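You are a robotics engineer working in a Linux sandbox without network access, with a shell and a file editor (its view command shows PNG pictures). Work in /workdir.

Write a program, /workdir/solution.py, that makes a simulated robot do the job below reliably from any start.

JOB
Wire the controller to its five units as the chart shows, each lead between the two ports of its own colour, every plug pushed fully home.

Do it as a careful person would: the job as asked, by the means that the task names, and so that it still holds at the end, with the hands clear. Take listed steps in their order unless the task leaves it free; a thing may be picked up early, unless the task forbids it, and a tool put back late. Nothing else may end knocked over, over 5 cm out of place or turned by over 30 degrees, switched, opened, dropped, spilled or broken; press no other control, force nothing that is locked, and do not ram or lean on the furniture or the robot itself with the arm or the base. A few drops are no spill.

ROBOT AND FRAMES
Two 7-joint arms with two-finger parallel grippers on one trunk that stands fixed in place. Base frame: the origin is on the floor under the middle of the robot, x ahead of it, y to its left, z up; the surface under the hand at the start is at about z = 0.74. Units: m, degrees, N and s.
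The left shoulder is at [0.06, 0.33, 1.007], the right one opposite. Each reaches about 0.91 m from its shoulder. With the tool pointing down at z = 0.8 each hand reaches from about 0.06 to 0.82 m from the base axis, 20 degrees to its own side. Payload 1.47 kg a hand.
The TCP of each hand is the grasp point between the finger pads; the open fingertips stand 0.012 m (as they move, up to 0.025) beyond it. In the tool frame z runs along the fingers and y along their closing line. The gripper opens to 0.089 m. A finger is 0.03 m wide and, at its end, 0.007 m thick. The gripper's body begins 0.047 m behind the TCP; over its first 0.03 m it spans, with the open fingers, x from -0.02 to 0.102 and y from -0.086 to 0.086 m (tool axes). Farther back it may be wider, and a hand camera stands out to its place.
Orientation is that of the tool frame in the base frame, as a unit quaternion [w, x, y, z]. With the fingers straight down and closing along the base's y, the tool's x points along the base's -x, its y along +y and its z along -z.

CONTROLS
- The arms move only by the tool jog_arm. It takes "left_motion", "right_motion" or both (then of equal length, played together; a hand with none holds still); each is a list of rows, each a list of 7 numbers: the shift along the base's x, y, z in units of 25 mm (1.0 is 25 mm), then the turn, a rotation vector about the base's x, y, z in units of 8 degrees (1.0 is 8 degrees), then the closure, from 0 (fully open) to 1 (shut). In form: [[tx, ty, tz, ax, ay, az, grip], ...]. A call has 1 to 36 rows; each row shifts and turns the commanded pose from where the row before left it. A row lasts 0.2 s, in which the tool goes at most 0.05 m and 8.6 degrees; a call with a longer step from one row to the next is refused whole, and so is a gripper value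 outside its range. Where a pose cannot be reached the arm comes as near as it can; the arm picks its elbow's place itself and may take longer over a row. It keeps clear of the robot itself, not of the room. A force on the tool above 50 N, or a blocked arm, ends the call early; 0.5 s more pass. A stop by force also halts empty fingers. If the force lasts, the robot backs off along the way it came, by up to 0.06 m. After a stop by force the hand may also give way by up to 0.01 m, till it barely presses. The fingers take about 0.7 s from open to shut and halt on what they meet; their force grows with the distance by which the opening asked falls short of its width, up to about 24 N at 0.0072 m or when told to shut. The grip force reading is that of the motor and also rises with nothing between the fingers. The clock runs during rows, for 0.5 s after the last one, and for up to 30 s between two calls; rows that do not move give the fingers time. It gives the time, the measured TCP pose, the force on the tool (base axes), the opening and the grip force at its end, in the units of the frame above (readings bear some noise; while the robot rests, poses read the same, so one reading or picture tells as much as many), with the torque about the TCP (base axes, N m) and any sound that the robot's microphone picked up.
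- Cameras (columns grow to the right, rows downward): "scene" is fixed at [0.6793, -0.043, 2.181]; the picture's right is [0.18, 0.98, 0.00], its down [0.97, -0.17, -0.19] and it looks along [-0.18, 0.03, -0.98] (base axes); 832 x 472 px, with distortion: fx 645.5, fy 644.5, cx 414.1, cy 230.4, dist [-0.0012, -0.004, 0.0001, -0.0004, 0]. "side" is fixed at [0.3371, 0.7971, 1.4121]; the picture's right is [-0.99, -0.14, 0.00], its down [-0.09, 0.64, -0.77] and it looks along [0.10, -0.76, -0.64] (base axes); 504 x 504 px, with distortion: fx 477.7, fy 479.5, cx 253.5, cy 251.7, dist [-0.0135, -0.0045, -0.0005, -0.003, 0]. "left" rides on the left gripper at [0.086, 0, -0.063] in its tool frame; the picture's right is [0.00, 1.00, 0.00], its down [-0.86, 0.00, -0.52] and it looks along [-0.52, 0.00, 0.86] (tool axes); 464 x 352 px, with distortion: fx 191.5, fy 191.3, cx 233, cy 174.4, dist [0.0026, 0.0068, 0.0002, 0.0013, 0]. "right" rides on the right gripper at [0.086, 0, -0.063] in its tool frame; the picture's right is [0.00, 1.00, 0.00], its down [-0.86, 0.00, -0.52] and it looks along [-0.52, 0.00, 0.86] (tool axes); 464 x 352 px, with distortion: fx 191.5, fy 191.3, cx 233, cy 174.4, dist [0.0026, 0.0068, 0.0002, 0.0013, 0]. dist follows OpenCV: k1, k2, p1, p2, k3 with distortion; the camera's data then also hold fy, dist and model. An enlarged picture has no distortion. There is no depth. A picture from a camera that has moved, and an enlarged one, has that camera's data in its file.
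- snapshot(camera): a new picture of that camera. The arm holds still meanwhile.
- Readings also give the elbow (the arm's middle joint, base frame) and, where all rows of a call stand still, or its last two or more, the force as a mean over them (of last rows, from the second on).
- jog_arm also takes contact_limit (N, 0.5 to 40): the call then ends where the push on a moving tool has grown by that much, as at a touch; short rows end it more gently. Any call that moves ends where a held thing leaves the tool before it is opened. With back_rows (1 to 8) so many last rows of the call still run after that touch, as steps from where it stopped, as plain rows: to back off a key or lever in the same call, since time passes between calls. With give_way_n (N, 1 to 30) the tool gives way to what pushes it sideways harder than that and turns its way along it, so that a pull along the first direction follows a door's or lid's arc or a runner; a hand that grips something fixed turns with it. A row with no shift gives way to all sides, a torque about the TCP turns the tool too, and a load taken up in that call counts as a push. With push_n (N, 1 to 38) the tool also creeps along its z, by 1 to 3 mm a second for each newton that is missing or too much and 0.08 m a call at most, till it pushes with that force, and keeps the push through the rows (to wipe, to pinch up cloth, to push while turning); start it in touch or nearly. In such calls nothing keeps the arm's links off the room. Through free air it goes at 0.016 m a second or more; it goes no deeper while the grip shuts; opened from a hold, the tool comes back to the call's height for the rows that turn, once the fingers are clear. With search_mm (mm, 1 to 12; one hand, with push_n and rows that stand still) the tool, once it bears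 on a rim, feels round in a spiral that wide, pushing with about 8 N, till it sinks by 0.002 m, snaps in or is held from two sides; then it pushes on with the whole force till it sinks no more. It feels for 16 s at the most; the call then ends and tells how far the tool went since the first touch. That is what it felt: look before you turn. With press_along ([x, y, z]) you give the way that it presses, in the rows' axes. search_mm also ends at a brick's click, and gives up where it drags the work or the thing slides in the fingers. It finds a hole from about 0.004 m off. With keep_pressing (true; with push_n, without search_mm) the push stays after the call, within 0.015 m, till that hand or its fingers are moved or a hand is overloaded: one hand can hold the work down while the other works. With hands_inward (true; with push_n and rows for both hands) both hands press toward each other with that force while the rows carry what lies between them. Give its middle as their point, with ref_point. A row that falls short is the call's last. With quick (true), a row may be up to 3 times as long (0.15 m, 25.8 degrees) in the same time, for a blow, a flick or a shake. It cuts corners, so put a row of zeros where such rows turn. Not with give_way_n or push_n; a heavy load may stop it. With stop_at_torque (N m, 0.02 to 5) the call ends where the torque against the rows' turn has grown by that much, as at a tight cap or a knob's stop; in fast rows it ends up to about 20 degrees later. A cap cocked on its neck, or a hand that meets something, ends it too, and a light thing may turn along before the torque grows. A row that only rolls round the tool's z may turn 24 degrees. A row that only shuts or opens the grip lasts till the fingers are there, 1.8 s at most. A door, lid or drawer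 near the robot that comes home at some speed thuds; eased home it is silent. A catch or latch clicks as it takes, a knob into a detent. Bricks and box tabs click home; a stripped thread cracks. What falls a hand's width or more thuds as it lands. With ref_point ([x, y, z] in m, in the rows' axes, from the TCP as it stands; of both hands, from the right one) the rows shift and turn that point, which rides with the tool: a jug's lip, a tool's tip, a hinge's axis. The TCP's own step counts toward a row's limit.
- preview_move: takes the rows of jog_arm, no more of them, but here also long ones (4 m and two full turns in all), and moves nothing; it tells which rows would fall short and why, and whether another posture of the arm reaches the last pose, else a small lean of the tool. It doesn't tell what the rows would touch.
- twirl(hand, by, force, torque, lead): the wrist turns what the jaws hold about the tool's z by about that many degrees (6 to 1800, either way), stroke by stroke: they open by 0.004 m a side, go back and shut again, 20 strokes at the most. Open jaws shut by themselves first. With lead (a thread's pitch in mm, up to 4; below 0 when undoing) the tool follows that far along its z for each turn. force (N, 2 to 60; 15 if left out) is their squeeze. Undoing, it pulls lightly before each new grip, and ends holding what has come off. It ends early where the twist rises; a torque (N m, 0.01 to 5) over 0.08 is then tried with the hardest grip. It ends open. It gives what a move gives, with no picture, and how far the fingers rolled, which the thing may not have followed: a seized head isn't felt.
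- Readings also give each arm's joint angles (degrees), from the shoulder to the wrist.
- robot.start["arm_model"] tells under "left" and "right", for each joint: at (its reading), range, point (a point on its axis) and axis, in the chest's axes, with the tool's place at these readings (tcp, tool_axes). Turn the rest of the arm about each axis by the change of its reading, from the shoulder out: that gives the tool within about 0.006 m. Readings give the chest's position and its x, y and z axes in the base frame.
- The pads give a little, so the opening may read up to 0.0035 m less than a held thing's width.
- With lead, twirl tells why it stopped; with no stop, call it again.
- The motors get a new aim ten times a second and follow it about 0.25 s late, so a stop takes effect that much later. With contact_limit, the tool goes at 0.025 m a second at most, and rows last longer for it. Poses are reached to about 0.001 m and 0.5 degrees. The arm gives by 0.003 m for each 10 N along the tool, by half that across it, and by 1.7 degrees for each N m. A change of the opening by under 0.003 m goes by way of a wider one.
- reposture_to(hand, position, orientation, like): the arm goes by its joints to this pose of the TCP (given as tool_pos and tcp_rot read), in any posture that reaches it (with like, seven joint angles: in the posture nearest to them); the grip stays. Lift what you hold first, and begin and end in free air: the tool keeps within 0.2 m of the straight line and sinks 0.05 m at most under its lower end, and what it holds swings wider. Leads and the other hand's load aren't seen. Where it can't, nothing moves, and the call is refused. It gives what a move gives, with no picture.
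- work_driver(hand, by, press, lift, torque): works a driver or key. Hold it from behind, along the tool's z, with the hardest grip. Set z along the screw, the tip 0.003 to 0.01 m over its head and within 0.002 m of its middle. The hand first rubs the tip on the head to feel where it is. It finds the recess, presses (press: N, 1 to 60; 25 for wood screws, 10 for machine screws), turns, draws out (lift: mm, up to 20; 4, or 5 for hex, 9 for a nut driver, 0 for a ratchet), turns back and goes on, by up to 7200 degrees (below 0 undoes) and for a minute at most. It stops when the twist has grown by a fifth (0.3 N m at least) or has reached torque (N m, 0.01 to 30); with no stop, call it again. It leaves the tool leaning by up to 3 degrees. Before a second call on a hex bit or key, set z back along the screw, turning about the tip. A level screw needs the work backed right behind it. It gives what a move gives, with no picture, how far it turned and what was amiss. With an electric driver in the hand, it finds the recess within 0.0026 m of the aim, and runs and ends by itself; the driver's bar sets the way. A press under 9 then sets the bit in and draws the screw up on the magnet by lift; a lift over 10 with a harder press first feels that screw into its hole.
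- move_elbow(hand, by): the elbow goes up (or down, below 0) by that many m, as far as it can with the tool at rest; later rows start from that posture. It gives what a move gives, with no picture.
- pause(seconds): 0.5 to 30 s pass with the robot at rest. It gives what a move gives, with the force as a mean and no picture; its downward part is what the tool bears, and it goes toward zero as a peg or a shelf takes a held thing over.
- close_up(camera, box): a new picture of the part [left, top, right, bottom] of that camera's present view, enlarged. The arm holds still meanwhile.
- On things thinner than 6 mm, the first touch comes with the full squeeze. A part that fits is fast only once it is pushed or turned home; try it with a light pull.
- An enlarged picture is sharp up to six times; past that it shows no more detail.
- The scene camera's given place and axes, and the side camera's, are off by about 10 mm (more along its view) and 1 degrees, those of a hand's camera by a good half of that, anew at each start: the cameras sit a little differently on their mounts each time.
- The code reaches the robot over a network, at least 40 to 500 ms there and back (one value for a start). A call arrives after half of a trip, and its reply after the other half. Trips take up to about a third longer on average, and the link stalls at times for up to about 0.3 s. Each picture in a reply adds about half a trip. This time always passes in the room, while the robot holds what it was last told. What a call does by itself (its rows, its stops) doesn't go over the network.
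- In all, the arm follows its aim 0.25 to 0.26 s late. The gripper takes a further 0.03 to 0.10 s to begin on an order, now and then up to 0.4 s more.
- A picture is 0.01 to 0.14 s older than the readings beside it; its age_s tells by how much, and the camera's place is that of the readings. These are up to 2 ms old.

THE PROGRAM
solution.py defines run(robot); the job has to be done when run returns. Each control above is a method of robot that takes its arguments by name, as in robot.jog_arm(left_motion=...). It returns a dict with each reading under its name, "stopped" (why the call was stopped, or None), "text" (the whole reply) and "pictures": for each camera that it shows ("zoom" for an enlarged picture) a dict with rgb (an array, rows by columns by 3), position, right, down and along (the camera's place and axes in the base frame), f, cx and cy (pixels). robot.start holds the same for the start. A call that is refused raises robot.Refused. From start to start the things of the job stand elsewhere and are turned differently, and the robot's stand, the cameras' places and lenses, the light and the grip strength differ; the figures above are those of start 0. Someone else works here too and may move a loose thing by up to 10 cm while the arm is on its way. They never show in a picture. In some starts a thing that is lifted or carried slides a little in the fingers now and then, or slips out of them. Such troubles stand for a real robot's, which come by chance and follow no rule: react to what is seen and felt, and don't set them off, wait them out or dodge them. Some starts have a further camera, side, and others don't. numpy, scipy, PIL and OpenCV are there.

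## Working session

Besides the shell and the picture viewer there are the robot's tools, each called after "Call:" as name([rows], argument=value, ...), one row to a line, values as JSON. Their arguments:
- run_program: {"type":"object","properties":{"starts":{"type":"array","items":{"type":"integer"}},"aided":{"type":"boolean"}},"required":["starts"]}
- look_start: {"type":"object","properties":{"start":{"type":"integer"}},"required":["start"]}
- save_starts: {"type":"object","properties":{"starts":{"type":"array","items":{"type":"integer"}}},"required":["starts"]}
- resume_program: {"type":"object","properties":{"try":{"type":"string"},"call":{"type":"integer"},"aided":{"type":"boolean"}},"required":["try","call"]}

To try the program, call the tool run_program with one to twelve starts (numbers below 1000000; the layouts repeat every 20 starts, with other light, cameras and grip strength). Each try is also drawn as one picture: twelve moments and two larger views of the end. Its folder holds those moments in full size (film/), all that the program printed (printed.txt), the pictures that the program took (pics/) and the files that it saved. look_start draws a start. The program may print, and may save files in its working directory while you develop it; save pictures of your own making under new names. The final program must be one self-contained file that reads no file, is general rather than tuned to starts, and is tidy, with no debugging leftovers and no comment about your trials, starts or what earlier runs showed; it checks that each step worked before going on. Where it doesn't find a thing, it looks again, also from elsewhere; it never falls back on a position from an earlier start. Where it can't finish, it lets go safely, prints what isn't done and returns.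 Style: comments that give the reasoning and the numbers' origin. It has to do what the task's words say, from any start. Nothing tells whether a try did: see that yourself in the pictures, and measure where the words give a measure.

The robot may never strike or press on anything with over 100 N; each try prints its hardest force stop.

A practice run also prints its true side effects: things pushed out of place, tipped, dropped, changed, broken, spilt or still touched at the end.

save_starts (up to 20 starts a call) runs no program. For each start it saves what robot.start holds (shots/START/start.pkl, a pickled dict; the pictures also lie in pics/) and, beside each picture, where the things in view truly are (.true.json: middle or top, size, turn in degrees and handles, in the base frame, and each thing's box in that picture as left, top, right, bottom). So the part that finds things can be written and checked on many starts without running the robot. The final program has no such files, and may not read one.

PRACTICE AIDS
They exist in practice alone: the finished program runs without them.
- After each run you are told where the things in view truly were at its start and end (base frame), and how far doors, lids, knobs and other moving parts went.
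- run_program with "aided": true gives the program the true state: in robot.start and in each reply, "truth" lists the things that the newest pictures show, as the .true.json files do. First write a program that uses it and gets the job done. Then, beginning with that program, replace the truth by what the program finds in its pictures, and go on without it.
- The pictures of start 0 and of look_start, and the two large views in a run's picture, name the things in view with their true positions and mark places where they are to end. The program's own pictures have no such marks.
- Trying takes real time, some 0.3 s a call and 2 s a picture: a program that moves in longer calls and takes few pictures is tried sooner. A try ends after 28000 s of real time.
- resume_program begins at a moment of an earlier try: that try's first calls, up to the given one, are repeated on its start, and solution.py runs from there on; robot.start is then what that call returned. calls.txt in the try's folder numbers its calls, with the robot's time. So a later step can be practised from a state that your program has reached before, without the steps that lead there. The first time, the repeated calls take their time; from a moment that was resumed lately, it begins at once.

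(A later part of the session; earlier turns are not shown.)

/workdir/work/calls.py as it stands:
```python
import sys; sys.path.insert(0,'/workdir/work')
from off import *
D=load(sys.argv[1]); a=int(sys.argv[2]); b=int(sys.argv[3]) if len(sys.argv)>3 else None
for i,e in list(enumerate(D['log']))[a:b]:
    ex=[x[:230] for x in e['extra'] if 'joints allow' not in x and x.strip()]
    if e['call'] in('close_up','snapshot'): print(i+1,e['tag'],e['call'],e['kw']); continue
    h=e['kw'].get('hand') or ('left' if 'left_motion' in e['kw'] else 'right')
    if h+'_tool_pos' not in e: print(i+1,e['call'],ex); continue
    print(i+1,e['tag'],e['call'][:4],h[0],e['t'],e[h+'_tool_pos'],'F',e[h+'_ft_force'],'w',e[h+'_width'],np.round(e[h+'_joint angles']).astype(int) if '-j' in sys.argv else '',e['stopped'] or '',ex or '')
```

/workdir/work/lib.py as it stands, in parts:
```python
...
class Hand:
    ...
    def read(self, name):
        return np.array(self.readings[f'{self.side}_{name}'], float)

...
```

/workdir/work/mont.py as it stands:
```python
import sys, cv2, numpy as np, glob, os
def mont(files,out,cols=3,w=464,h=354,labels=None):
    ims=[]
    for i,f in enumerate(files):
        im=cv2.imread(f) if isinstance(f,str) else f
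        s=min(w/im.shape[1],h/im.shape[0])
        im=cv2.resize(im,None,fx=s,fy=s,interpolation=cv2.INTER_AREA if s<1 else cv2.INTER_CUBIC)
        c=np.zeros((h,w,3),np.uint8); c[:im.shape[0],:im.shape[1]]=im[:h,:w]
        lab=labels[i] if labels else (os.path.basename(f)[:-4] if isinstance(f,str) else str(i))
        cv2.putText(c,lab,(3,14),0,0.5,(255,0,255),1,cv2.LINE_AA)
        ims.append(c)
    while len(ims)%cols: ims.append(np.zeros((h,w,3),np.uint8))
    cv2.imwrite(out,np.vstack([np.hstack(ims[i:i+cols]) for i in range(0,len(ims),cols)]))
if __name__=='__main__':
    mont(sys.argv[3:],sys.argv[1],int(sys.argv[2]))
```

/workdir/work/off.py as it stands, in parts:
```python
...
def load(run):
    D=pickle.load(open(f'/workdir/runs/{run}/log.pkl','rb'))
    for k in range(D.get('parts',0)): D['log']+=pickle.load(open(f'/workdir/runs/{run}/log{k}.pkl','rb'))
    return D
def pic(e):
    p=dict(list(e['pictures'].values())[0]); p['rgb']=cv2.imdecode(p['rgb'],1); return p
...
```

Call:
run_program(starts=[45,46,47,48,50,51,52,54,57,58,59,60], aided=true)

```text
start 45: the program ran to its end; ended at 1125 s after 584 calls; force stops 0; side effects: none; picture: runs/018_start45/film.png
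truly, at the start (base frame, m): red lead middle [0.354, 0.094, 0.743]; red plug middle [0.494, 0.133, 0.748], turned -95.0 degrees; red plug middle [0.485, 0.03, 0.748], turned -96.0 degrees; blue lead middle [0.407, -0.179, 0.743]; blue plug middle [0.546, -0.169, 0.746], turned -108.0 degrees; blue plug middle [0.514, -0.268, 0.746], turned -108.0 degrees; yellow lead middle [0.439, 0.24, 0.743]; yellow plug middle [0.564, 0.297, 0.747], turned -88.0 degrees; yellow plug middle [0.568, 0.193, 0.747], turned -88.0 degrees; green lead middle [0.393, -0.434, 0.743]; green plug middle [0.522, -0.388, 0.746], turned -93.0 degrees; green plug middle [0.516, -0.492, 0.746], turned -93.0 degrees; grey lead middle [0.429, -0.017, 0.743]; grey plug middle [0.528, 0.076, 0.746], turned -69.0 degrees; grey plug middle [0.565, -0.021, 0.746], turned -69.0 degrees
truly, at the end (base frame, m): red lead middle [0.482, 0.152, 0.759]; red plug middle [0.606, 0.265, 0.782], turned -90.0 degrees; red plug middle [0.606, 0.036, 0.782], turned -90.0 degrees; blue lead middle [0.475, 0.07, 0.76]; blue plug middle [0.598, 0.155, 0.782], turned -90.0 degrees; blue plug middle [0.598, -0.012, 0.782], turned -90.0 degrees; yellow lead middle [0.48, -0.166, 0.759]; yellow plug middle [0.598, -0.06, 0.782], turned -90.0 degrees; yellow plug middle [0.598, -0.275, 0.782], turned -90.0 degrees; green lead middle [0.486, -0.234, 0.76]; green plug middle [0.596, -0.108, 0.782], turned -90.0 degrees; green plug middle [0.596, -0.36, 0.782], turned -90.0 degrees; grey lead middle [0.493, -0.3, 0.764]; grey plug middle [0.596, -0.156, 0.782], turned -90.0 degrees; grey plug middle [0.596, -0.445, 0.782], turned -90.0 degrees
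1 All five leads are plugged in.

start 46: the program ran to its end; ended at 1103 s after 579 calls; force stops 0; side effects: none; picture: runs/018_start46/film.png
truly, at the start (base frame, m): red lead middle [0.388, 0.156, 0.743]; red plug middle [0.521, 0.209, 0.748], turned -90.0 degrees; red plug middle [0.528, 0.108, 0.748], turned -90.0 degrees; blue lead middle [0.332, -0.153, 0.743]; blue plug middle [0.469, -0.128, 0.746], turned -102.0 degrees; blue plug middle [0.448, -0.23, 0.746], turned -102.0 degrees; yellow lead middle [0.367, 0.298, 0.743]; yellow plug middle [0.503, 0.353, 0.747], turned -80.0 degrees; yellow plug middle [0.488, 0.252, 0.747], turned -88.0 degrees; green lead middle [0.311, -0.325, 0.742]; green plug middle [0.434, -0.266, 0.746], turned -87.0 degrees; green plug middle [0.44, -0.369, 0.746], turned -87.0 degrees; grey lead middle [0.39, -0.061, 0.743]; grey plug middle [0.477, 0.022, 0.746], turned -56.0 degrees; grey plug middle [0.536, -0.065, 0.746], turned -56.0 degrees; wiring chart middle [0.87, -0.051, 0.873], turned -91.0 degrees
truly, at the end (base frame, m): red lead middle [0.482, 0.202, 0.759]; red plug middle [0.606, 0.315, 0.782], turned -90.0 degrees; red plug middle [0.606, 0.086, 0.782], turned -90.0 degrees; blue lead middle [0.475, 0.123, 0.76]; blue plug middle [0.598, 0.205, 0.782], turned -90.0 degrees; blue plug middle [0.598, 0.038, 0.782], turned -90.0 degrees; yellow lead middle [0.48, -0.117, 0.76]; yellow plug middle [0.598, -0.01, 0.782], turned -90.0 degrees; yellow plug middle [0.598, -0.224, 0.783], turned -90.0 degrees; green lead middle [0.486, -0.184, 0.759]; green plug middle [0.596, -0.058, 0.782], turned -90.0 degrees; green plug middle [0.596, -0.31, 0.782], turned -90.0 degrees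; grey lead middle [0.495, -0.242, 0.763]; grey plug middle [0.596, -0.106, 0.782], turned -90.0 degrees; grey plug middle [0.596, -0.395, 0.782], turned -90.0 degrees
2 All five leads are plugged in.

start 47: the program ran to its end; ended at 1093 s after 575 calls; force stops 0; side effects: none; picture: runs/018_start47/film.png
truly, at the start (base frame, m): red lead middle [0.304, 0.179, 0.743]; red plug middle [0.45, 0.184, 0.748], turned -109.0 degrees; red plug middle [0.416, 0.086, 0.748], turned -109.0 degrees; blue lead middle [0.31, -0.19, 0.743]; blue plug middle [0.445, -0.152, 0.746], turned -97.0 degrees; blue plug middle [0.427, -0.272, 0.746], turned -100.0 degrees; yellow lead middle [0.309, 0.328, 0.743]; yellow plug middle [0.444, 0.358, 0.747], turned -100.0 degrees; yellow plug middle [0.426, 0.255, 0.747], turned -100.0 degrees; green lead middle [0.321, -0.31, 0.744]; green plug middle [0.414, -0.208, 0.746], turned -68.0 degrees; green plug middle [0.459, -0.313, 0.746], turned -70.0 degrees; grey lead middle [0.382, -0.029, 0.743]; grey plug middle [0.502, 0.036, 0.746], turned -84.0 degrees; grey plug middle [0.513, -0.068, 0.746], turned -84.0 degrees; wiring chart middle [0.818, -0.04, 0.873], turned -87.0 degrees
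truly, at the end (base frame, m): red lead middle [0.432, 0.2, 0.76]; red plug middle [0.556, 0.315, 0.782], turned -90.0 degrees; red plug middle [0.556, 0.086, 0.782], turned -90.0 degrees; blue lead middle [0.425, 0.123, 0.76]; blue plug middle [0.548, 0.205, 0.782], turned -90.0 degrees; blue plug middle [0.548, 0.038, 0.782], turned -90.0 degrees; yellow lead middle [0.43, -0.118, 0.76]; yellow plug middle [0.548, -0.01, 0.782], turned -90.0 degrees; yellow plug middle [0.548, -0.225, 0.782], turned -90.0 degrees; green lead middle [0.436, -0.183, 0.762]; green plug middle [0.546, -0.058, 0.782], turned -90.0 degrees; green plug middle [0.546, -0.31, 0.782], turned -90.0 degrees; grey lead middle [0.444, -0.25, 0.76]; grey plug middle [0.546, -0.106, 0.782], turned -90.0 degrees; grey plug middle [0.546, -0.395, 0.782], turned -90.0 degrees
1 All five leads are plugged in.

start 48: the program ran to its end; ended at 1070 s after 602 calls; force stops 0; side effects: none; picture: runs/018_start48/film.png
truly, at the start (base frame, m): red lead middle [0.454, 0.189, 0.743]; red plug middle [0.595, 0.228, 0.748], turned -96.0 degrees; red plug middle [0.585, 0.124, 0.748], turned -96.0 degrees; blue lead middle [0.415, -0.128, 0.743]; blue plug middle [0.544, -0.075, 0.746], turned -90.0 degrees; blue plug middle [0.544, -0.179, 0.746], turned -90.0 degrees; yellow lead middle [0.491, 0.357, 0.743]; yellow plug middle [0.619, 0.408, 0.747], turned -90.0 degrees; yellow plug middle [0.618, 0.304, 0.747], turned -90.0 degrees; green lead middle [0.345, -0.173, 0.743]; green plug middle [0.469, -0.114, 0.746], turned -85.0 degrees; green plug middle [0.472, -0.217, 0.746], turned -88.0 degrees; grey lead middle [0.43, 0.058, 0.743]; grey plug middle [0.567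, 0.067, 0.746], turned -108.0 degrees; grey plug middle [0.534, -0.032, 0.746], turned -108.0 degrees
truly, at the end (base frame, m): red lead middle [0.532, 0.251, 0.759]; red plug middle [0.656, 0.365, 0.782], turned -90.0 degrees; red plug middle [0.656, 0.136, 0.782], turned -90.0 degrees; blue lead middle [0.525, 0.17, 0.761]; blue plug middle [0.648, 0.255, 0.782], turned -90.0 degrees; blue plug middle [0.648, 0.088, 0.782], turned -90.0 degrees; yellow lead middle [0.53, -0.068, 0.76]; yellow plug middle [0.648, 0.04, 0.782], turned -90.0 degrees; yellow plug middle [0.648, -0.175, 0.782], turned -90.0 degrees; green lead middle [0.536, -0.134, 0.76]; green plug middle [0.646, -0.008, 0.782], turned -90.0 degrees; green plug middle [0.646, -0.26, 0.782], turned -90.0 degrees; grey lead middle [0.544, -0.2, 0.76]; grey plug middle [0.646, -0.056, 0.782], turned -90.0 degrees; grey plug middle [0.646, -0.345, 0.782], turned -90.0 degrees
1 All five leads are plugged in.

start 50: the program ran to its end; ended at 4148 s after 1862 calls; force stops 0; side effects: none; picture: runs/018_start50/film.png
truly, at the start (base frame, m): red lead middle [0.396, 0.001, 0.743]; red plug middle [0.534, 0.052, 0.748], turned -91.0 degrees; red plug middle [0.53, -0.052, 0.748], turned -90.0 degrees; blue lead middle [0.295, -0.059, 0.742]; blue plug middle [0.435, -0.075, 0.747], turned -117.0 degrees; blue plug middle [0.381, -0.166, 0.746], turned -121.0 degrees; yellow lead middle [0.327, 0.259, 0.743]; yellow plug middle [0.458, 0.302, 0.747], turned -94.0 degrees; yellow plug middle [0.45, 0.198, 0.747], turned -94.0 degrees; green lead middle [0.396, -0.327, 0.743]; green plug middle [0.522, -0.275, 0.746], turned -90.0 degrees; green plug middle [0.522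, -0.379, 0.746], turned -90.0 degrees; grey lead middle [0.405, 0.014, 0.743]; grey plug middle [0.503, 0.091, 0.746], turned -79.0 degrees; grey plug middle [0.553, -0.005, 0.746], turned -82.0 degrees
truly, at the end (base frame, m): red lead middle [0.396, 0.001, 0.743]; red plug middle [0.536, 0.055, 0.748], turned -88.0 degrees; red plug middle [0.53, -0.052, 0.748], turned -90.0 degrees; blue lead middle [0.296, -0.057, 0.742]; blue plug middle [0.435, -0.073, 0.747], turned -120.0 degrees; blue plug middle [0.381, -0.167, 0.746], turned -119.0 degrees; yellow lead middle [0.327, 0.259, 0.743]; yellow plug middle [0.458, 0.302, 0.747], turned -94.0 degrees; yellow plug middle [0.45, 0.198, 0.747], turned -94.0 degrees; green lead middle [0.486, -0.234, 0.76]; green plug middle [0.596, -0.108, 0.782], turned -90.0 degrees; green plug middle [0.596, -0.36, 0.782], turned -90.0 degrees; grey lead middle [0.381, -0.121, 0.747]; grey plug middle [0.485, -0.005, 0.746], turned -75.0 degrees; grey plug middle [0.513, -0.229, 0.746], turned -106.0 degrees
2 Not done. These leads are not fully plugged in: red, blue, yellow, grey.

start 51: the program ran to its end; ended at 1074 s after 571 calls; force stops 0; side effects: none; picture: runs/018_start51/film.png
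truly, at the start (base frame, m): red lead middle [0.331, -0.021, 0.743]; red plug middle [0.467, 0.033, 0.748], turned -89.0 degrees; red plug middle [0.468, -0.071, 0.748], turned -89.0 degrees; blue lead middle [0.327, -0.235, 0.744]; blue plug middle [0.452, -0.173, 0.746], turned -85.0 degrees; blue plug middle [0.459, -0.277, 0.746], turned -85.0 degrees; yellow lead middle [0.442, 0.359, 0.743]; yellow plug middle [0.579, 0.343, 0.747], turned -119.0 degrees; yellow plug middle [0.529, 0.252, 0.747], turned -119.0 degrees; green lead middle [0.359, -0.37, 0.743]; green plug middle [0.492, -0.337, 0.746], turned -99.0 degrees; green plug middle [0.477, -0.44, 0.746], turned -99.0 degrees; grey lead middle [0.388, -0.184, 0.743]; grey plug middle [0.51, -0.122, 0.746], turned -85.0 degrees; grey plug middle [0.518, -0.226, 0.746], turned -85.0 degrees
truly, at the end (base frame, m): red lead middle [0.482, 0.15, 0.759]; red plug middle [0.606, 0.265, 0.782], turned -90.0 degrees; red plug middle [0.606, 0.036, 0.782], turned -90.0 degrees; blue lead middle [0.475, 0.072, 0.76]; blue plug middle [0.598, 0.155, 0.782], turned -90.0 degrees; blue plug middle [0.598, -0.012, 0.782], turned -90.0 degrees; yellow lead middle [0.48, -0.166, 0.76]; yellow plug middle [0.598, -0.06, 0.782], turned -90.0 degrees; yellow plug middle [0.598, -0.275, 0.782], turned -90.0 degrees; green lead middle [0.485, -0.234, 0.763]; green plug middle [0.596, -0.108, 0.783], turned -90.0 degrees; green plug middle [0.596, -0.36, 0.782], turned -90.0 degrees; grey lead middle [0.494, -0.3, 0.76]; grey plug middle [0.596, -0.156, 0.782], turned -90.0 degrees; grey plug middle [0.596, -0.445, 0.782], turned -90.0 degrees
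1 All five leads are plugged in.

start 52: the program ran to its end; ended at 1298 s after 655 calls; force stops 0; side effects: none; picture: runs/018_start52/film.png
truly, at the start (base frame, m): red lead middle [0.338, 0.057, 0.743]; red plug middle [0.476, 0.105, 0.748], turned -92.0 degrees; red plug middle [0.473, 0.001, 0.748], turned -92.0 degrees; blue lead middle [0.353, -0.3, 0.743]; blue plug middle [0.477, -0.238, 0.746], turned -85.0 degrees; blue plug middle [0.485, -0.342, 0.746], turned -85.0 degrees; yellow lead middle [0.397, 0.303, 0.743]; yellow plug middle [0.533, 0.329, 0.747], turned -101.0 degrees; yellow plug middle [0.513, 0.227, 0.747], turned -101.0 degrees; green lead middle [0.254, -0.429, 0.742]; green plug middle [0.386, -0.392, 0.746], turned -96.0 degrees; green plug middle [0.374, -0.495, 0.746], turned -96.0 degrees; grey lead middle [0.346, -0.168, 0.743]; grey plug middle [0.457, -0.089, 0.746], turned -77.0 degrees; grey plug middle [0.481, -0.19, 0.746], turned -77.0 degrees
truly, at the end (base frame, m): red lead middle [0.432, 0.1, 0.759]; red plug middle [0.556, 0.215, 0.782], turned -90.0 degrees; red plug middle [0.556, -0.014, 0.782], turned -90.0 degrees; blue lead middle [0.425, 0.023, 0.76]; blue plug middle [0.548, 0.105, 0.782], turned -90.0 degrees; blue plug middle [0.548, -0.062, 0.782], turned -90.0 degrees; yellow lead middle [0.43, -0.217, 0.759]; yellow plug middle [0.548, -0.11, 0.782], turned -90.0 degrees; yellow plug middle [0.548, -0.325, 0.782], turned -90.0 degrees; green lead middle [0.435, -0.284, 0.761]; green plug middle [0.546, -0.158, 0.782], turned -90.0 degrees; green plug middle [0.546, -0.41, 0.782], turned -90.0 degrees; grey lead middle [0.442, -0.352, 0.764]; grey plug middle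 [0.545, -0.207, 0.783], turned -87.0 degrees; grey plug middle [0.546, -0.495, 0.782], turned -90.0 degrees
1 All five leads are plugged in.

start 54: the program ran to its end; ended at 1226 s after 678 calls; force stops 0; side effects: none; picture: runs/018_start54/film.png
truly, at the start (base frame, m): red lead middle [0.304, 0.157, 0.745]; red plug middle [0.413, 0.257, 0.748], turned -73.0 degrees; red plug middle [0.445, 0.162, 0.748], turned -64.0 degrees; blue lead middle [0.344, -0.194, 0.743]; blue plug middle [0.447, -0.102, 0.746], turned -70.0 degrees; blue plug middle [0.483, -0.199, 0.746], turned -69.0 degrees; yellow lead middle [0.323, 0.261, 0.743]; yellow plug middle [0.451, 0.313, 0.747], turned -90.0 degrees; yellow plug middle [0.45, 0.208, 0.747], turned -85.0 degrees; green lead middle [0.309, -0.324, 0.743]; green plug middle [0.398, -0.218, 0.747], turned -63.0 degrees; green plug middle [0.445, -0.314, 0.746], turned -63.0 degrees; grey lead middle [0.366, 0.048, 0.744]; grey plug middle [0.502, 0.063, 0.746], turned -104.0 degrees; grey plug middle [0.473, -0.036, 0.746], turned -107.0 degrees
truly, at the end (base frame, m): red lead middle [0.432, 0.25, 0.759]; red plug middle [0.556, 0.365, 0.782], turned -90.0 degrees; red plug middle [0.556, 0.136, 0.782], turned -90.0 degrees; blue lead middle [0.425, 0.173, 0.761]; blue plug middle [0.548, 0.255, 0.782], turned -90.0 degrees; blue plug middle [0.548, 0.088, 0.782], turned -90.0 degrees; yellow lead middle [0.43, -0.068, 0.76]; yellow plug middle [0.548, 0.04, 0.782], turned -90.0 degrees; yellow plug middle [0.548, -0.175, 0.783], turned -90.0 degrees; green lead middle [0.436, -0.135, 0.76]; green plug middle [0.546, -0.008, 0.782], turned -90.0 degrees; green plug middle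 [0.546, -0.26, 0.782], turned -90.0 degrees; grey lead middle [0.444, -0.2, 0.76]; grey plug middle [0.546, -0.056, 0.782], turned -90.0 degrees; grey plug middle [0.546, -0.344, 0.782], turned -90.0 degrees
1 All five leads are plugged in.

start 57: the program ran to its end; ended at 1143 s after 558 calls; force stops 0; side effects: none; picture: runs/018_start57/film.png
truly, at the start (base frame, m): red lead middle [0.408, 0.23, 0.745]; red plug middle [0.55, 0.271, 0.748], turned -90.0 degrees; red plug middle [0.538, 0.166, 0.748], turned -96.0 degrees; blue lead middle [0.474, -0.005, 0.743]; blue plug middle [0.612, 0.005, 0.746], turned -108.0 degrees; blue plug middle [0.58, -0.094, 0.746], turned -108.0 degrees; yellow lead middle [0.394, 0.233, 0.743]; yellow plug middle [0.507, 0.309, 0.747], turned -76.0 degrees; yellow plug middle [0.531, 0.21, 0.747], turned -88.0 degrees; green lead middle [0.384, -0.293, 0.743]; green plug middle [0.516, -0.257, 0.746], turned -97.0 degrees; green plug middle [0.503, -0.36, 0.746], turned -97.0 degrees; grey lead middle [0.418, 0.097, 0.744]; grey plug middle [0.564, 0.095, 0.746], turned -112.0 degrees; grey plug middle [0.503, 0.0, 0.746], turned -109.0 degrees
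truly, at the end (base frame, m): red lead middle [0.531, 0.251, 0.761]; red plug middle [0.656, 0.365, 0.782], turned -90.0 degrees; red plug middle [0.656, 0.136, 0.782], turned -90.0 degrees; blue lead middle [0.525, 0.172, 0.76]; blue plug middle [0.648, 0.255, 0.782], turned -90.0 degrees; blue plug middle [0.648, 0.088, 0.782], turned -90.0 degrees; yellow lead middle [0.53, -0.067, 0.76]; yellow plug middle [0.648, 0.04, 0.782], turned -90.0 degrees; yellow plug middle [0.648, -0.175, 0.782], turned -90.0 degrees; green lead middle [0.536, -0.135, 0.76]; green plug middle [0.646, -0.008, 0.782], turned -90.0 degrees; green plug middle [0.646, -0.26, 0.782], turned -90.0 degrees; grey lead middle [0.543, -0.2, 0.763]; grey plug middle [0.646, -0.056, 0.782], turned -90.0 degrees; grey plug middle [0.646, -0.345, 0.782], turned -90.0 degrees
1 All five leads are plugged in.

start 58: the program ran to its end; ended at 1138 s after 578 calls; force stops 0; side effects: none; picture: runs/018_start58/film.png
truly, at the start (base frame, m): red lead middle [0.328, 0.204, 0.743]; red plug middle [0.465, 0.256, 0.748], turned -90.0 degrees; red plug middle [0.465, 0.152, 0.748], turned -90.0 degrees; blue lead middle [0.273, -0.053, 0.743]; blue plug middle [0.393, 0.017, 0.746], turned -82.0 degrees; blue plug middle [0.408, -0.086, 0.746], turned -82.0 degrees; yellow lead middle [0.377, 0.41, 0.743]; yellow plug middle [0.512, 0.441, 0.747], turned -99.0 degrees; yellow plug middle [0.496, 0.338, 0.747], turned -99.0 degrees; green lead middle [0.36, -0.296, 0.743]; green plug middle [0.488, -0.248, 0.746], turned -92.0 degrees; green plug middle [0.484, -0.352, 0.746], turned -92.0 degrees; grey lead middle [0.358, -0.112, 0.743]; grey plug middle [0.468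, -0.031, 0.746], turned -76.0 degrees; grey plug middle [0.493, -0.132, 0.746], turned -76.0 degrees
truly, at the end (base frame, m): red lead middle [0.432, 0.25, 0.759]; red plug middle [0.556, 0.365, 0.782], turned -90.0 degrees; red plug middle [0.556, 0.136, 0.782], turned -90.0 degrees; blue lead middle [0.425, 0.172, 0.76]; blue plug middle [0.548, 0.255, 0.782], turned -90.0 degrees; blue plug middle [0.548, 0.088, 0.782], turned -90.0 degrees; yellow lead middle [0.43, -0.066, 0.759]; yellow plug middle [0.548, 0.04, 0.782], turned -90.0 degrees; yellow plug middle [0.548, -0.175, 0.782], turned -90.0 degrees; green lead middle [0.435, -0.134, 0.762]; green plug middle [0.546, -0.008, 0.782], turned -90.0 degrees; green plug middle [0.546, -0.26, 0.782], turned -90.0 degrees; grey lead middle [0.444, -0.201, 0.76]; grey plug middle [0.546, -0.056, 0.782], turned -90.0 degrees; grey plug middle [0.546, -0.345, 0.782], turned -90.0 degrees
1 All five leads are plugged in.

start 59: the program ran to its end; ended at 1246 s after 590 calls; force stops 0; side effects: none; picture: runs/018_start59/film.png
truly, at the start (base frame, m): red lead middle [0.319, 0.153, 0.743]; red plug middle [0.464, 0.14, 0.748], turned -116.0 degrees; red plug middle [0.419, 0.047, 0.748], turned -116.0 degrees; blue lead middle [0.324, -0.123, 0.743]; blue plug middle [0.444, -0.052, 0.746], turned -81.0 degrees; blue plug middle [0.459, -0.155, 0.746], turned -81.0 degrees; yellow lead middle [0.412, 0.385, 0.743]; yellow plug middle [0.538, 0.441, 0.747], turned -89.0 degrees; yellow plug middle [0.541, 0.337, 0.747], turned -89.0 degrees; green lead middle [0.309, -0.316, 0.742]; green plug middle [0.404, -0.217, 0.746], turned -66.0 degrees; green plug middle [0.445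, -0.313, 0.746], turned -66.0 degrees; grey lead middle [0.44, 0.092, 0.749]; grey plug middle [0.559, 0.142, 0.746], turned -86.0 degrees; grey plug middle [0.566, 0.038, 0.746], turned -86.0 degrees
truly, at the end (base frame, m): red lead middle [0.482, 0.25, 0.759]; red plug middle [0.606, 0.365, 0.782], turned -90.0 degrees; red plug middle [0.606, 0.136, 0.782], turned -90.0 degrees; blue lead middle [0.475, 0.17, 0.761]; blue plug middle [0.598, 0.255, 0.782], turned -90.0 degrees; blue plug middle [0.598, 0.088, 0.782], turned -90.0 degrees; yellow lead middle [0.488, -0.049, 0.76]; yellow plug middle [0.598, 0.04, 0.782], turned -90.0 degrees; yellow plug middle [0.598, -0.175, 0.782], turned -90.0 degrees; green lead middle [0.486, -0.134, 0.759]; green plug middle [0.596, -0.008, 0.782], turned -90.0 degrees; green plug middle [0.596, -0.26, 0.782], turned -90.0 degrees; grey lead middle [0.494, -0.197, 0.764]; grey plug middle [0.596, -0.056, 0.782], turned -90.0 degrees; grey plug middle [0.596, -0.345, 0.782], turned -90.0 degrees
4 All five leads are plugged in.

start 60: the program ran to its end; ended at 1027 s after 549 calls; force stops 0; side effects: none; picture: runs/018_start60/film.png
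truly, at the start (base frame, m): red lead middle [0.358, 0.167, 0.743]; red plug middle [0.502, 0.189, 0.748], turned -102.0 degrees; red plug middle [0.48, 0.087, 0.748], turned -102.0 degrees; blue lead middle [0.313, -0.017, 0.742]; blue plug middle [0.451, -0.002, 0.746], turned -106.0 degrees; blue plug middle [0.423, -0.102, 0.746], turned -106.0 degrees; yellow lead middle [0.477, 0.443, 0.743]; yellow plug middle [0.611, 0.407, 0.747], turned -127.0 degrees; yellow plug middle [0.548, 0.324, 0.747], turned -127.0 degrees; green lead middle [0.382, -0.38, 0.743]; green plug middle [0.482, -0.286, 0.746], turned -69.0 degrees; green plug middle [0.519, -0.383, 0.746], turned -69.0 degrees; grey lead middle [0.427, 0.038, 0.748]; grey plug middle [0.564, 0.033, 0.746], turned -117.0 degrees; grey plug middle [0.517, -0.059, 0.746], turned -117.0 degrees
truly, at the end (base frame, m): red lead middle [0.482, 0.2, 0.759]; red plug middle [0.606, 0.315, 0.782], turned -90.0 degrees; red plug middle [0.606, 0.086, 0.782], turned -90.0 degrees; blue lead middle [0.475, 0.121, 0.76]; blue plug middle [0.598, 0.205, 0.782], turned -90.0 degrees; blue plug middle [0.598, 0.038, 0.782], turned -90.0 degrees; yellow lead middle [0.48, -0.116, 0.76]; yellow plug middle [0.598, -0.01, 0.782], turned -90.0 degrees; yellow plug middle [0.598, -0.225, 0.782], turned -90.0 degrees; green lead middle [0.485, -0.185, 0.763]; green plug middle [0.596, -0.058, 0.782], turned -90.0 degrees; green plug middle [0.596, -0.31, 0.782], turned -90.0 degrees; grey lead middle [0.495, -0.253, 0.761]; grey plug middle [0.596, -0.106, 0.782], turned -90.0 degrees; grey plug middle [0.596, -0.395, 0.782], turned -90.0 degrees
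1 All five leads are plugged in.
```

```bash
cd /workdir
for d in runs/018_*; do echo == $d steps $(grep -c STEP $d/dev.txt); grep -E "TROUBLE|REFUSED|PUSHED \w+ False" $d/dev.txt | cut -c1-200; done; grep -E "grey" runs/018_start52/dev.txt | grep -E "PUSHED|GAP|HOLD" | tail -12
```

```text
== runs/018_start45 steps 22
== runs/018_start46 steps 22
[345 t=680.7] TROUBLE in plug_in the yellow plug sits too badly in the fingers
== runs/018_start47 steps 21
== runs/018_start48 steps 23
== runs/018_start50 steps 80
[184 t=412.5] TROUBLE in plug_in the grey plug sits too badly in the fingers
== runs/018_start51 steps 22
[248 t=498.9] PUSHED blue False [-13.    0.7  -0.1] [-1.3 -0.6  1.3] [None, None]
== runs/018_start52 steps 26
[591 t=1169.9] PUSHED grey False [-5.7  0.5  0.6] [-2.  -2.5  3.2] [None, None]
== runs/018_start54 steps 25
== runs/018_start57 steps 22
== runs/018_start58 steps 22
== runs/018_start59 steps 23
[356 t=765.6] TROUBLE in grip the hand could not get down to the yellow plug
[356 t=765.6] TROUBLE in take the hand could not get down to the yellow plug
[370 t=794.3] TROUBLE in grip the hand could not get down to the yellow plug
[370 t=794.3] TROUBLE in take the hand could not get down to the yellow plug
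[430 t=920.4] TROUBLE in grip the hand could not get down to the red plug
[430 t=920.4] TROUBLE in take the hand could not get down to the red plug
== runs/018_start60 steps 21
[583 t=1152.6] HOLD grey [-1.8 -0.1 22.5] [-1.4 16.4] 0.0179 [0.4 0.5]
[587 t=1161.2] HOLD grey [-1.2 -0.2 22.7] [-1.5 14.3] 0.0177 [0.48 0.53]
[591 t=1169.9] PUSHED grey False [-5.7  0.5  0.6] [-2.  -2.5  3.2] [None, None]
[593 t=1171.7] HOLD grey [-1.3  0.2 22.5] [-1.  11.9] 0.0177 [0.44 0.48]
[600 t=1199.0] PUSHED grey True [ 0.9 -0.7  5. ] [0.1 0.1 0.1] [None, None]
[604 t=1203.5] GAP grey -0.12 0.46
[617 t=1228.4] HOLD grey [-3.2  0.7 24.4] [-0.2 -0.1] 0.0174 [0.49 0.49]
[621 t=1238.2] HOLD grey [-3.2 -0.3 24.3] [-0.2  0.4] 0.0174 [0.48 0.49]
[624 t=1246.1] PUSHED grey True [-0.2  0.1  0.4] [-1.1 -0.8 -0.7] ['snap', None]
[627 t=1249.2] GAP grey 0.2 0.45
[632 t=1257.8] GAP grey -0.12 0.4
[638 t=1267.3] GAP grey 0.26 0.44
```

```bash
cd /workdir; grep -E "SEEN|UNHOOK|STEP|PLAN|COVERS" runs/018_start50/dev.txt | cut -c1-260 | head -48
```

```text
[58 t=101.5] SEEN red(0.008,0.095,-0)(0.112,0.091,1) blue(-0.014,0.183,-27)(-0.105,0.237,-32) yellow(0.258,0.168,-5)(0.362,0.160,-3) green(-0.320,0.093,0)(-0.215,0.093,3) grey(0.055,0.062,9)(0.151,0.112,15)
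[62 t=101.5] COVERS {'red': ['blue', 'blue', 'grey']}
[62 t=101.5] PLAN [('green', 'wire'), ('grey', 'wire'), ('blue', '(-0.026,0.270,0)'), ('red', '(0.184,0.100,0)'), ('yellow', 'wire'), ('red', 'wire'), ('blue', 'wire')] 1.7
[62 t=101.5] STEP green ('right', '(-0.320,0.093,0)', '(-0.300,0.019,-0P)')
[87 t=167.5] SEEN red(0.008,0.095,-0)(0.112,0.091,0) blue(-0.014,0.183,-27)(-0.105,0.237,-32) yellow(0.258,0.168,-5)(0.362,0.160,-3) green(-0.300,0.019,-0P)(-0.215,0.094,3) grey(0.055,0.062,9)(0.151,0.112,15)
[87 t=167.5] STEP green ('right', '(-0.215,0.094,3)', '(-0.048,0.019,0P)')
[109 t=223.9] SEEN red(0.007,0.095,0)(0.112,0.091,1) blue(-0.014,0.183,-27)(-0.105,0.237,-32) yellow(0.258,0.167,-5)(0.362,0.160,-3) grey(0.055,0.062,9)(0.151,0.112,15)
[113 t=223.9] COVERS {'red': ['blue', 'blue', 'grey']}
[113 t=223.9] PLAN [('grey', 'wire'), ('blue', '(-0.026,0.270,0)'), ('red', '(0.184,0.100,0)'), ('yellow', 'wire'), ('red', 'wire'), ('blue', 'wire')] 0.6
[113 t=223.9] STEP grey ('right', '(0.055,0.062,9)', '(-0.120,0.080,-20)')
[132 t=277.7] SEEN red(0.008,0.095,-0)(0.112,0.091,1) blue(-0.014,0.183,-27)(-0.105,0.237,-32) yellow(0.258,0.167,-5)(0.362,0.160,-3) grey(-0.121,0.079,-22)(0.148,0.110,27)
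[132 t=277.7] STEP grey ('left', '(0.148,0.110,27)', '(0.055,0.130,5)')
[154 t=331.2] SEEN red(0.008,0.095,-0)(0.114,0.089,3) blue(-0.014,0.183,-27)(-0.105,0.237,-32) yellow(0.258,0.168,-4)(0.362,0.160,-3) grey(0.055,0.131,8)(-0.120,0.079,-24)
[154 t=331.2] STEP grey ('right', '(-0.120,0.079,-24)', '(-0.170,0.100,-13)')
[172 t=377.3] SEEN red(0.007,0.095,-0)(0.114,0.090,3) blue(-0.014,0.183,-27)(-0.105,0.237,-32) yellow(0.258,0.167,-5)(0.362,0.159,-3) grey(0.052,0.129,18)(-0.168,0.102,-10)
[172 t=377.3] STEP grey ('right', '(0.052,0.129,18)', '(-0.096,0.019,0P)')
[199 t=442.2] SEEN red(0.008,0.095,-0)(0.114,0.089,4) blue(-0.014,0.182,-27)(-0.105,0.237,-32) yellow(0.258,0.167,-5)(0.362,0.160,-3) grey(0.052,0.129,23)(-0.169,0.102,-10)
[204 t=442.2] COVERS {'red': ['blue', 'blue', 'blue', 'grey', 'grey'], 'blue': ['grey', 'grey']}
[204 t=442.2] PLAN [('grey', 'wire'), ('blue', '(-0.026,0.270,0)'), ('red', '(0.184,0.100,0)'), ('yellow', 'wire'), ('red', 'wire'), ('blue', 'wire')] 0.7
[204 t=442.2] STEP grey ('left', '(0.052,0.129,23)', '(0.055,0.130,13)')
[223 t=496.7] SEEN red(0.008,0.095,-0)(0.114,0.090,3) blue(-0.014,0.183,-27)(-0.105,0.237,-32) yellow(0.258,0.168,-5)(0.362,0.160,-3) grey(0.055,0.130,18)(-0.169,0.102,-10)
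[223 t=496.7] STEP grey ('left', '(0.055,0.130,18)', '(0.055,0.130,13)')
[242 t=544.0] SEEN red(0.008,0.095,-0)(0.114,0.089,3) blue(-0.014,0.183,-27)(-0.105,0.237,-32) yellow(0.258,0.168,-5)(0.362,0.160,-3) grey(0.055,0.130,18)(-0.169,0.102,-10)
[242 t=544.0] STEP grey ('left', '(0.055,0.130,18)', '(0.055,0.130,13)')
[261 t=589.7] SEEN red(0.008,0.096,-0)(0.114,0.090,4) blue(-0.014,0.183,-27)(-0.105,0.237,-31) yellow(0.258,0.167,-5)(0.362,0.160,-3) grey(0.054,0.130,17)(-0.169,0.102,-10)
[261 t=589.7] STEP grey ('left', '(0.054,0.130,17)', '(0.055,0.130,13)')
[281 t=634.6] SEEN red(0.007,0.096,-0)(0.114,0.090,3) blue(-0.014,0.183,-28)(-0.105,0.237,-31) yellow(0.258,0.168,-5)(0.362,0.160,-3) grey(0.054,0.130,17)(-0.169,0.102,-10)
[281 t=634.6] STEP grey ('left', '(0.054,0.130,17)', '(0.055,0.130,13)')
[301 t=678.6] SEEN red(0.007,0.095,-0)(0.114,0.090,3) blue(-0.014,0.182,-28)(-0.106,0.237,-31) yellow(0.258,0.167,-5)(0.362,0.160,-3) grey(0.055,0.130,17)(-0.169,0.102,-10)
[301 t=678.6] STEP grey ('left', '(0.055,0.130,17)', '(0.055,0.130,13)')
[322 t=724.7] SEEN red(0.008,0.095,-0)(0.114,0.090,4) blue(-0.014,0.183,-27)(-0.105,0.237,-31) yellow(0.258,0.168,-5)(0.362,0.160,-4) grey(0.055,0.129,17)(-0.168,0.102,-10)
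[322 t=724.7] STEP grey ('left', '(0.055,0.129,17)', '(0.055,0.130,13)')
[344 t=771.8] SEEN red(0.008,0.095,-0)(0.114,0.090,4) blue(-0.014,0.182,-28)(-0.106,0.237,-31) yellow(0.258,0.168,-5)(0.362,0.160,-3) grey(0.055,0.131,17)(-0.169,0.102,-10)
[344 t=771.8] STEP grey ('left', '(0.055,0.131,17)', '(0.055,0.130,13)')
[363 t=815.9] SEEN red(0.007,0.095,0)(0.114,0.090,3) blue(-0.014,0.183,-28)(-0.106,0.237,-31) yellow(0.258,0.167,-5)(0.362,0.159,-3) grey(0.053,0.130,16)(-0.169,0.102,-10)
[363 t=815.9] STEP grey ('left', '(0.053,0.130,16)', '(0.055,0.130,13)')
[383 t=859.5] SEEN red(0.008,0.095,-0)(0.114,0.090,3) blue(-0.014,0.183,-28)(-0.105,0.237,-31) yellow(0.258,0.167,-4)(0.362,0.160,-3) grey(0.054,0.130,16)(-0.169,0.102,-10)
[383 t=859.5] STEP grey ('left', '(0.054,0.130,16)', '(0.055,0.130,13)')
[402 t=902.3] SEEN red(0.007,0.095,-0)(0.114,0.090,3) blue(-0.014,0.182,-28)(-0.106,0.237,-31) yellow(0.258,0.167,-5)(0.362,0.159,-3) grey(0.054,0.130,16)(-0.169,0.102,-10)
[402 t=902.3] STEP grey ('left', '(0.054,0.130,16)', '(0.055,0.130,13)')
[421 t=945.6] SEEN red(0.008,0.095,-0)(0.114,0.089,4) blue(-0.014,0.182,-28)(-0.106,0.237,-31) yellow(0.258,0.168,-5)(0.362,0.160,-3) grey(0.054,0.130,17)(-0.169,0.102,-10)
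[421 t=945.6] STEP grey ('left', '(0.054,0.130,17)', '(0.055,0.130,13)')
[442 t=991.3] SEEN red(0.008,0.095,-0)(0.114,0.089,4) blue(-0.014,0.182,-28)(-0.105,0.236,-31) yellow(0.258,0.168,-5)(0.362,0.160,-3) grey(0.054,0.129,18)(-0.169,0.102,-10)
[442 t=991.3] STEP grey ('left', '(0.054,0.129,18)', '(0.055,0.130,13)')
[462 t=1036.1] SEEN red(0.008,0.095,-0)(0.114,0.090,4) blue(-0.014,0.182,-28)(-0.105,0.237,-31) yellow(0.257,0.168,-5)(0.361,0.159,-3) grey(0.054,0.131,17)(-0.169,0.102,-10)
[462 t=1036.1] STEP grey ('left', '(0.054,0.131,17)', '(0.055,0.130,13)')
[481 t=1080.4] SEEN red(0.008,0.095,-0)(0.114,0.090,4) blue(-0.013,0.182,-28)(-0.105,0.237,-31) yellow(0.258,0.168,-5)(0.362,0.160,-3) grey(0.055,0.131,17)(-0.169,0.102,-10)
[481 t=1080.4] STEP grey ('left', '(0.055,0.131,17)', '(0.055,0.130,13)')
```

```bash
cd /workdir/work; cat > t_snap.py <<'E'
from off import *
import re
for run in sys.argv[1:]:
    run=os.path.basename(run)
    try: D=load(run)
    except Exception as e: print(run,'no log'); continue
    L=D['log']; heard=[(i,e.get('heard')) for i,e in enumerate(L) if e.get('heard')]
    pushes=[(int(m[1]),m[2],m[3]) for m in re.finditer(r'\[(\d+) t=[\d.]+\] PUSHED (\w+) (\w+)',open(f'../runs/{run}/dev.txt').read())]
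    out=[]
    for i,c,ok in pushes:
        h=[(j-i,x) for j,x in heard if i-7<=j<i+3]
        if ok=='False' or len(h)!=1 or h[0][0]<-2: out.append((i,c,ok,h))
    other=[(j,x,L[j]['tag']) for j,x in heard if not any(i-7<=j<i+3 for i,_,_ in pushes)]
    print(run,len(pushes),out,other)
E
python3 t_snap.py ../runs/014_* ../runs/015_* ../runs/017_* ../runs/018_* 2>&1 | cut -c1-300; python3 calls.py 018_start52 586 606 | cut -c1-260
```

```text
014_start21 no log
014_start23 no log
014_start24 0 [] []
014_start25 10 [] []
014_start26 10 [] []
014_start27 10 [] []
014_start28 10 [] []
014_start29 no log
014_start30 no log
014_start31 11 [(611, 'red', 'True', [])] []
014_start32 10 [] [(325, 'thud', 'carry')]
014_start33 no log
015_start21 no log
015_start23 no log
015_start24 no log
015_start29 no log
015_start30 10 [] []
015_start33 no log
015_start34 no log
015_start35 2 [] []
015_start36 no log
015_start37 10 [] []
015_start38 10 [] []
015_start40 10 [] []
017_start21 10 [] []
017_start22 10 [] []
017_start23 11 [(548, 'yellow', 'False', []), (557, 'yellow', 'True', [(-3, 'snap')])] []
017_start24 10 [] []
017_start29 10 [] []
017_start33 12 [(337, 'red', 'False', []), (344, 'red', 'False', [])] []
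017_start35 10 [] []
017_start36 10 [] []
018_start45 10 [] []
018_start46 10 [] []
018_start47 10 [] []
018_start48 10 [] []
018_start50 2 [] []
018_start51 11 [(248, 'blue', 'False', []), (255, 'blue', 'True', [(-3, 'snap')])] []
018_start52 11 [(591, 'grey', 'False', []), (600, 'grey', 'True', [(-3, 'snap')])] []
018_start54 10 [] []
018_start57 10 [] []
018_start58 10 [] []
018_start59 10 [] []
018_start60 10 [] []
587 examine close_up {'camera': 'right', 'box': [155, 160, 310, 278]}
588 plug_in jog_ r 1164.5 [0.531, -0.2013, 0.8036] F [-0.1, 0.0, 0.6] w 0.0177   
589 plug_in jog_ r 1165.6 [0.5309, -0.2003, 0.8037] F [0.2, 0.1, -1.3] w 0.0177   
590 push jog_ r 1168.1 [0.5387, -0.2, 0.8045] F [-1.5, -1.7, 0.7] w 0.0177  stopped in row 9 (right hand): the force on the tool changed by as much as was asked; the commanded pose now lies on the row's line, as far along as the tool got ["stopped in row 9 (ri
591 push jog_ r 1169.9 [0.5392, -0.1999, 0.8045] F [-2.0, -2.5, 3.2] w 0.0177  stopped in row 5 (right hand): the force on the tool changed by as much as was asked; the commanded pose now lies on the row's line, as far along as the tool got ["stopped in row 5 
592 plug_in jog_ r 1171.7 [0.5231, -0.2011, 0.8034] F [-0.3, -0.6, -1.5] w 0.0177   
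593 examine close_up {'camera': 'right', 'box': [154, 159, 310, 277]}
594 plug_in jog_ r 1175.2 [0.5324, -0.201, 0.8036] F [0.3, -0.1, -0.5] w 0.0177   
595 plug_in jog_ r 1176.5 [0.531, -0.2018, 0.8049] F [0.7, 0.5, 0.2] w 0.0177   
596 plug_in jog_ r 1177.6 [0.531, -0.2017, 0.8035] F [-0.8, -0.4, -0.4] w 0.0177   
597 plug_in jog_ r 1180.2 [0.5359, -0.201, 0.8047] F [0.3, 1.0, 0.3] w 0.0177  stopped in row 9 (right hand): the force on the tool changed by as much as was asked; the commanded pose now lies on the row's line, as far along as the tool got ["stopped in row 9 
598 plug_in jog_ r 1195.5 [0.5457, -0.2028, 0.809] F [-0.8, 0.6, -1.5] w 0.0174  stopped in row 10 (right hand): it sank and bears again, or is held from two sides; the commanded pose is now the measured one ['the right tool went since the first touch: [0.0077
599 push jog_ r 1197.3 [0.5461, -0.2027, 0.8091] F [-0.8, 0.1, -0.5] w 0.0174  stopped in row 5 (right hand): the force on the tool changed by as much as was asked; the commanded pose now lies on the row's line, as far along as the tool got ["stopped in row 5 
600 push jog_ r 1199.0 [0.546, -0.2026, 0.809] F [0.1, 0.1, 0.1] w 0.0174  stopped in row 5 (right hand): the force on the tool changed by as much as was asked; the commanded pose now lies on the row's line, as far along as the tool got ["stopped in row 5 (rig
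601 release jog_ r 1200.3 [0.5459, -0.2026, 0.809] F [0.4, -0.2, -0.5] w 0.0293   
602 release jog_ r 1202.1 [0.5462, -0.2027, 0.8713] F [0.0, 0.1, -0.1] w 0.0293   
603 gap jog_ r 1203.5 [0.537, -0.207, 0.8696] F [-0.1, 0.2, 0.2] w 0.0293   
604 gap close_up {'camera': 'right', 'box': [183, 128, 285, 205]}
605 look_over jog_ r 1207.4 [0.451, -0.4106, 1.0972] F [-0.2, 0.7, -0.2] w 0.0888   
606 look_over close_up {'camera': 'left', 'box': [91, 6, 372, 219]}
```

```bash
cd /workdir/work; python3 - <<'E'
from off import *
D=load('018_start52'); L=D['log']
print(L[597]['extra'][:3])
ims=[];labs=[]
for i in range(578,len(L)):
    e=L[i]
    if 'truth' in e:
        g=[t for t in e['truth'] if t['name']=='grey plug' and t['centre'][1]>-0.3]
        if g and e['call']=='close_up': print(i+1,e['tag'],{k:v for k,v in g[0].items() if k not in('box','name')})
for i in (582,586,592,603,626,631,637,639):
    while L[i]['call']!='close_up': i+=1
    ims.append(pic(L[i])['rgb'][...,::-1].copy()); labs.append(f"{i+1} {L[i]['tag']}")
mont(ims,'m.png',4,labels=labs)
E
```

```text
["right joints allow a turn about the tool's z of: [330.0, -50.0]", 'the right tool went since the first touch: [0.0077, -0.0016, 0.0043]', 'heard: snap']
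583 examine {'centre': [0.293, -0.203, 0.748], 'size': [0.017, 0.012, 0.055], 'yaw': -102.0, 'tilt': 88, 'foot_top_z': [0.739, 0.757]}
587 examine {'centre': [0.525, -0.205, 0.784], 'size': [0.017, 0.012, 0.055], 'yaw': -90.0, 'tilt': 90, 'foot_top_z': [0.777, 0.79]}
593 examine {'centre': [0.525, -0.206, 0.781], 'size': [0.017, 0.012, 0.055], 'yaw': -91.0, 'tilt': 90, 'foot_top_z': [0.774, 0.788]}
604 gap {'centre': [0.545, -0.206, 0.783], 'size': [0.017, 0.012, 0.055], 'yaw': -91.0, 'tilt': 86, 'foot_top_z': [0.776, 0.791]}
606 look_over {'centre': [0.545, -0.206, 0.783], 'size': [0.017, 0.012, 0.055], 'yaw': -91.0, 'tilt': 86, 'foot_top_z': [0.776, 0.791]}
607 look_over {'centre': [0.545, -0.206, 0.783], 'size': [0.017, 0.012, 0.055], 'yaw': -91.0, 'tilt': 86, 'foot_top_z': [0.776, 0.791]}
609 look_over {'centre': [0.545, -0.206, 0.783], 'size': [0.017, 0.012, 0.055], 'yaw': -91.0, 'tilt': 86, 'foot_top_z': [0.776, 0.791]}
611 take {'centre': [0.545, -0.206, 0.783], 'size': [0.017, 0.012, 0.055], 'yaw': -91.0, 'tilt': 86, 'foot_top_z': [0.776, 0.791]}
617 examine {'centre': [0.545, -0.206, 0.783], 'size': [0.017, 0.012, 0.055], 'yaw': -91.0, 'tilt': 86, 'foot_top_z': [0.776, 0.791]}
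621 examine {'centre': [0.545, -0.207, 0.783], 'size': [0.017, 0.012, 0.055], 'yaw': -87.0, 'tilt': 88, 'foot_top_z': [0.776, 0.79]}
627 gap {'centre': [0.545, -0.207, 0.783], 'size': [0.017, 0.012, 0.055], 'yaw': -87.0, 'tilt': 88, 'foot_top_z': [0.776, 0.79]}
632 gap {'centre': [0.545, -0.207, 0.783], 'size': [0.017, 0.012, 0.055], 'yaw': -87.0, 'tilt': 88, 'foot_top_z': [0.776, 0.79]}
634 gap {'centre': [0.545, -0.207, 0.783], 'size': [0.017, 0.012, 0.055], 'yaw': -87.0, 'tilt': 88, 'foot_top_z': [0.776, 0.79]}
636 gap {'centre': [0.545, -0.207, 0.783], 'size': [0.017, 0.012, 0.055], 'yaw': -87.0, 'tilt': 88, 'foot_top_z': [0.776, 0.79]}
638 gap {'centre': [0.545, -0.207, 0.783], 'size': [0.017, 0.012, 0.055], 'yaw': -87.0, 'tilt': 88, 'foot_top_z': [0.776, 0.79]}
640 gap {'centre': [0.545, -0.207, 0.783], 'size': [0.017, 0.012, 0.055], 'yaw': -87.0, 'tilt': 88, 'foot_top_z': [0.776, 0.79]}
642 gap {'centre': [0.545, -0.207, 0.783], 'size': [0.017, 0.012, 0.055], 'yaw': -87.0, 'tilt': 88, 'foot_top_z': [0.776, 0.79]}
644 gap {'centre': [0.545, -0.207, 0.783], 'size': [0.017, 0.012, 0.055], 'yaw': -87.0, 'tilt': 88, 'foot_top_z': [0.776, 0.79]}
646 gap {'centre': [0.545, -0.207, 0.783], 'size': [0.017, 0.012, 0.055], 'yaw': -87.0, 'tilt': 88, 'foot_top_z': [0.776, 0.79]}
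649 gap {'centre': [0.545, -0.207, 0.783], 'size': [0.017, 0.012, 0.055], 'yaw': -87.0, 'tilt': 88, 'foot_top_z': [0.776, 0.79]}
651 gap {'centre': [0.545, -0.207, 0.783], 'size': [0.017, 0.012, 0.055], 'yaw': -87.0, 'tilt': 88, 'foot_top_z': [0.776, 0.79]}
```

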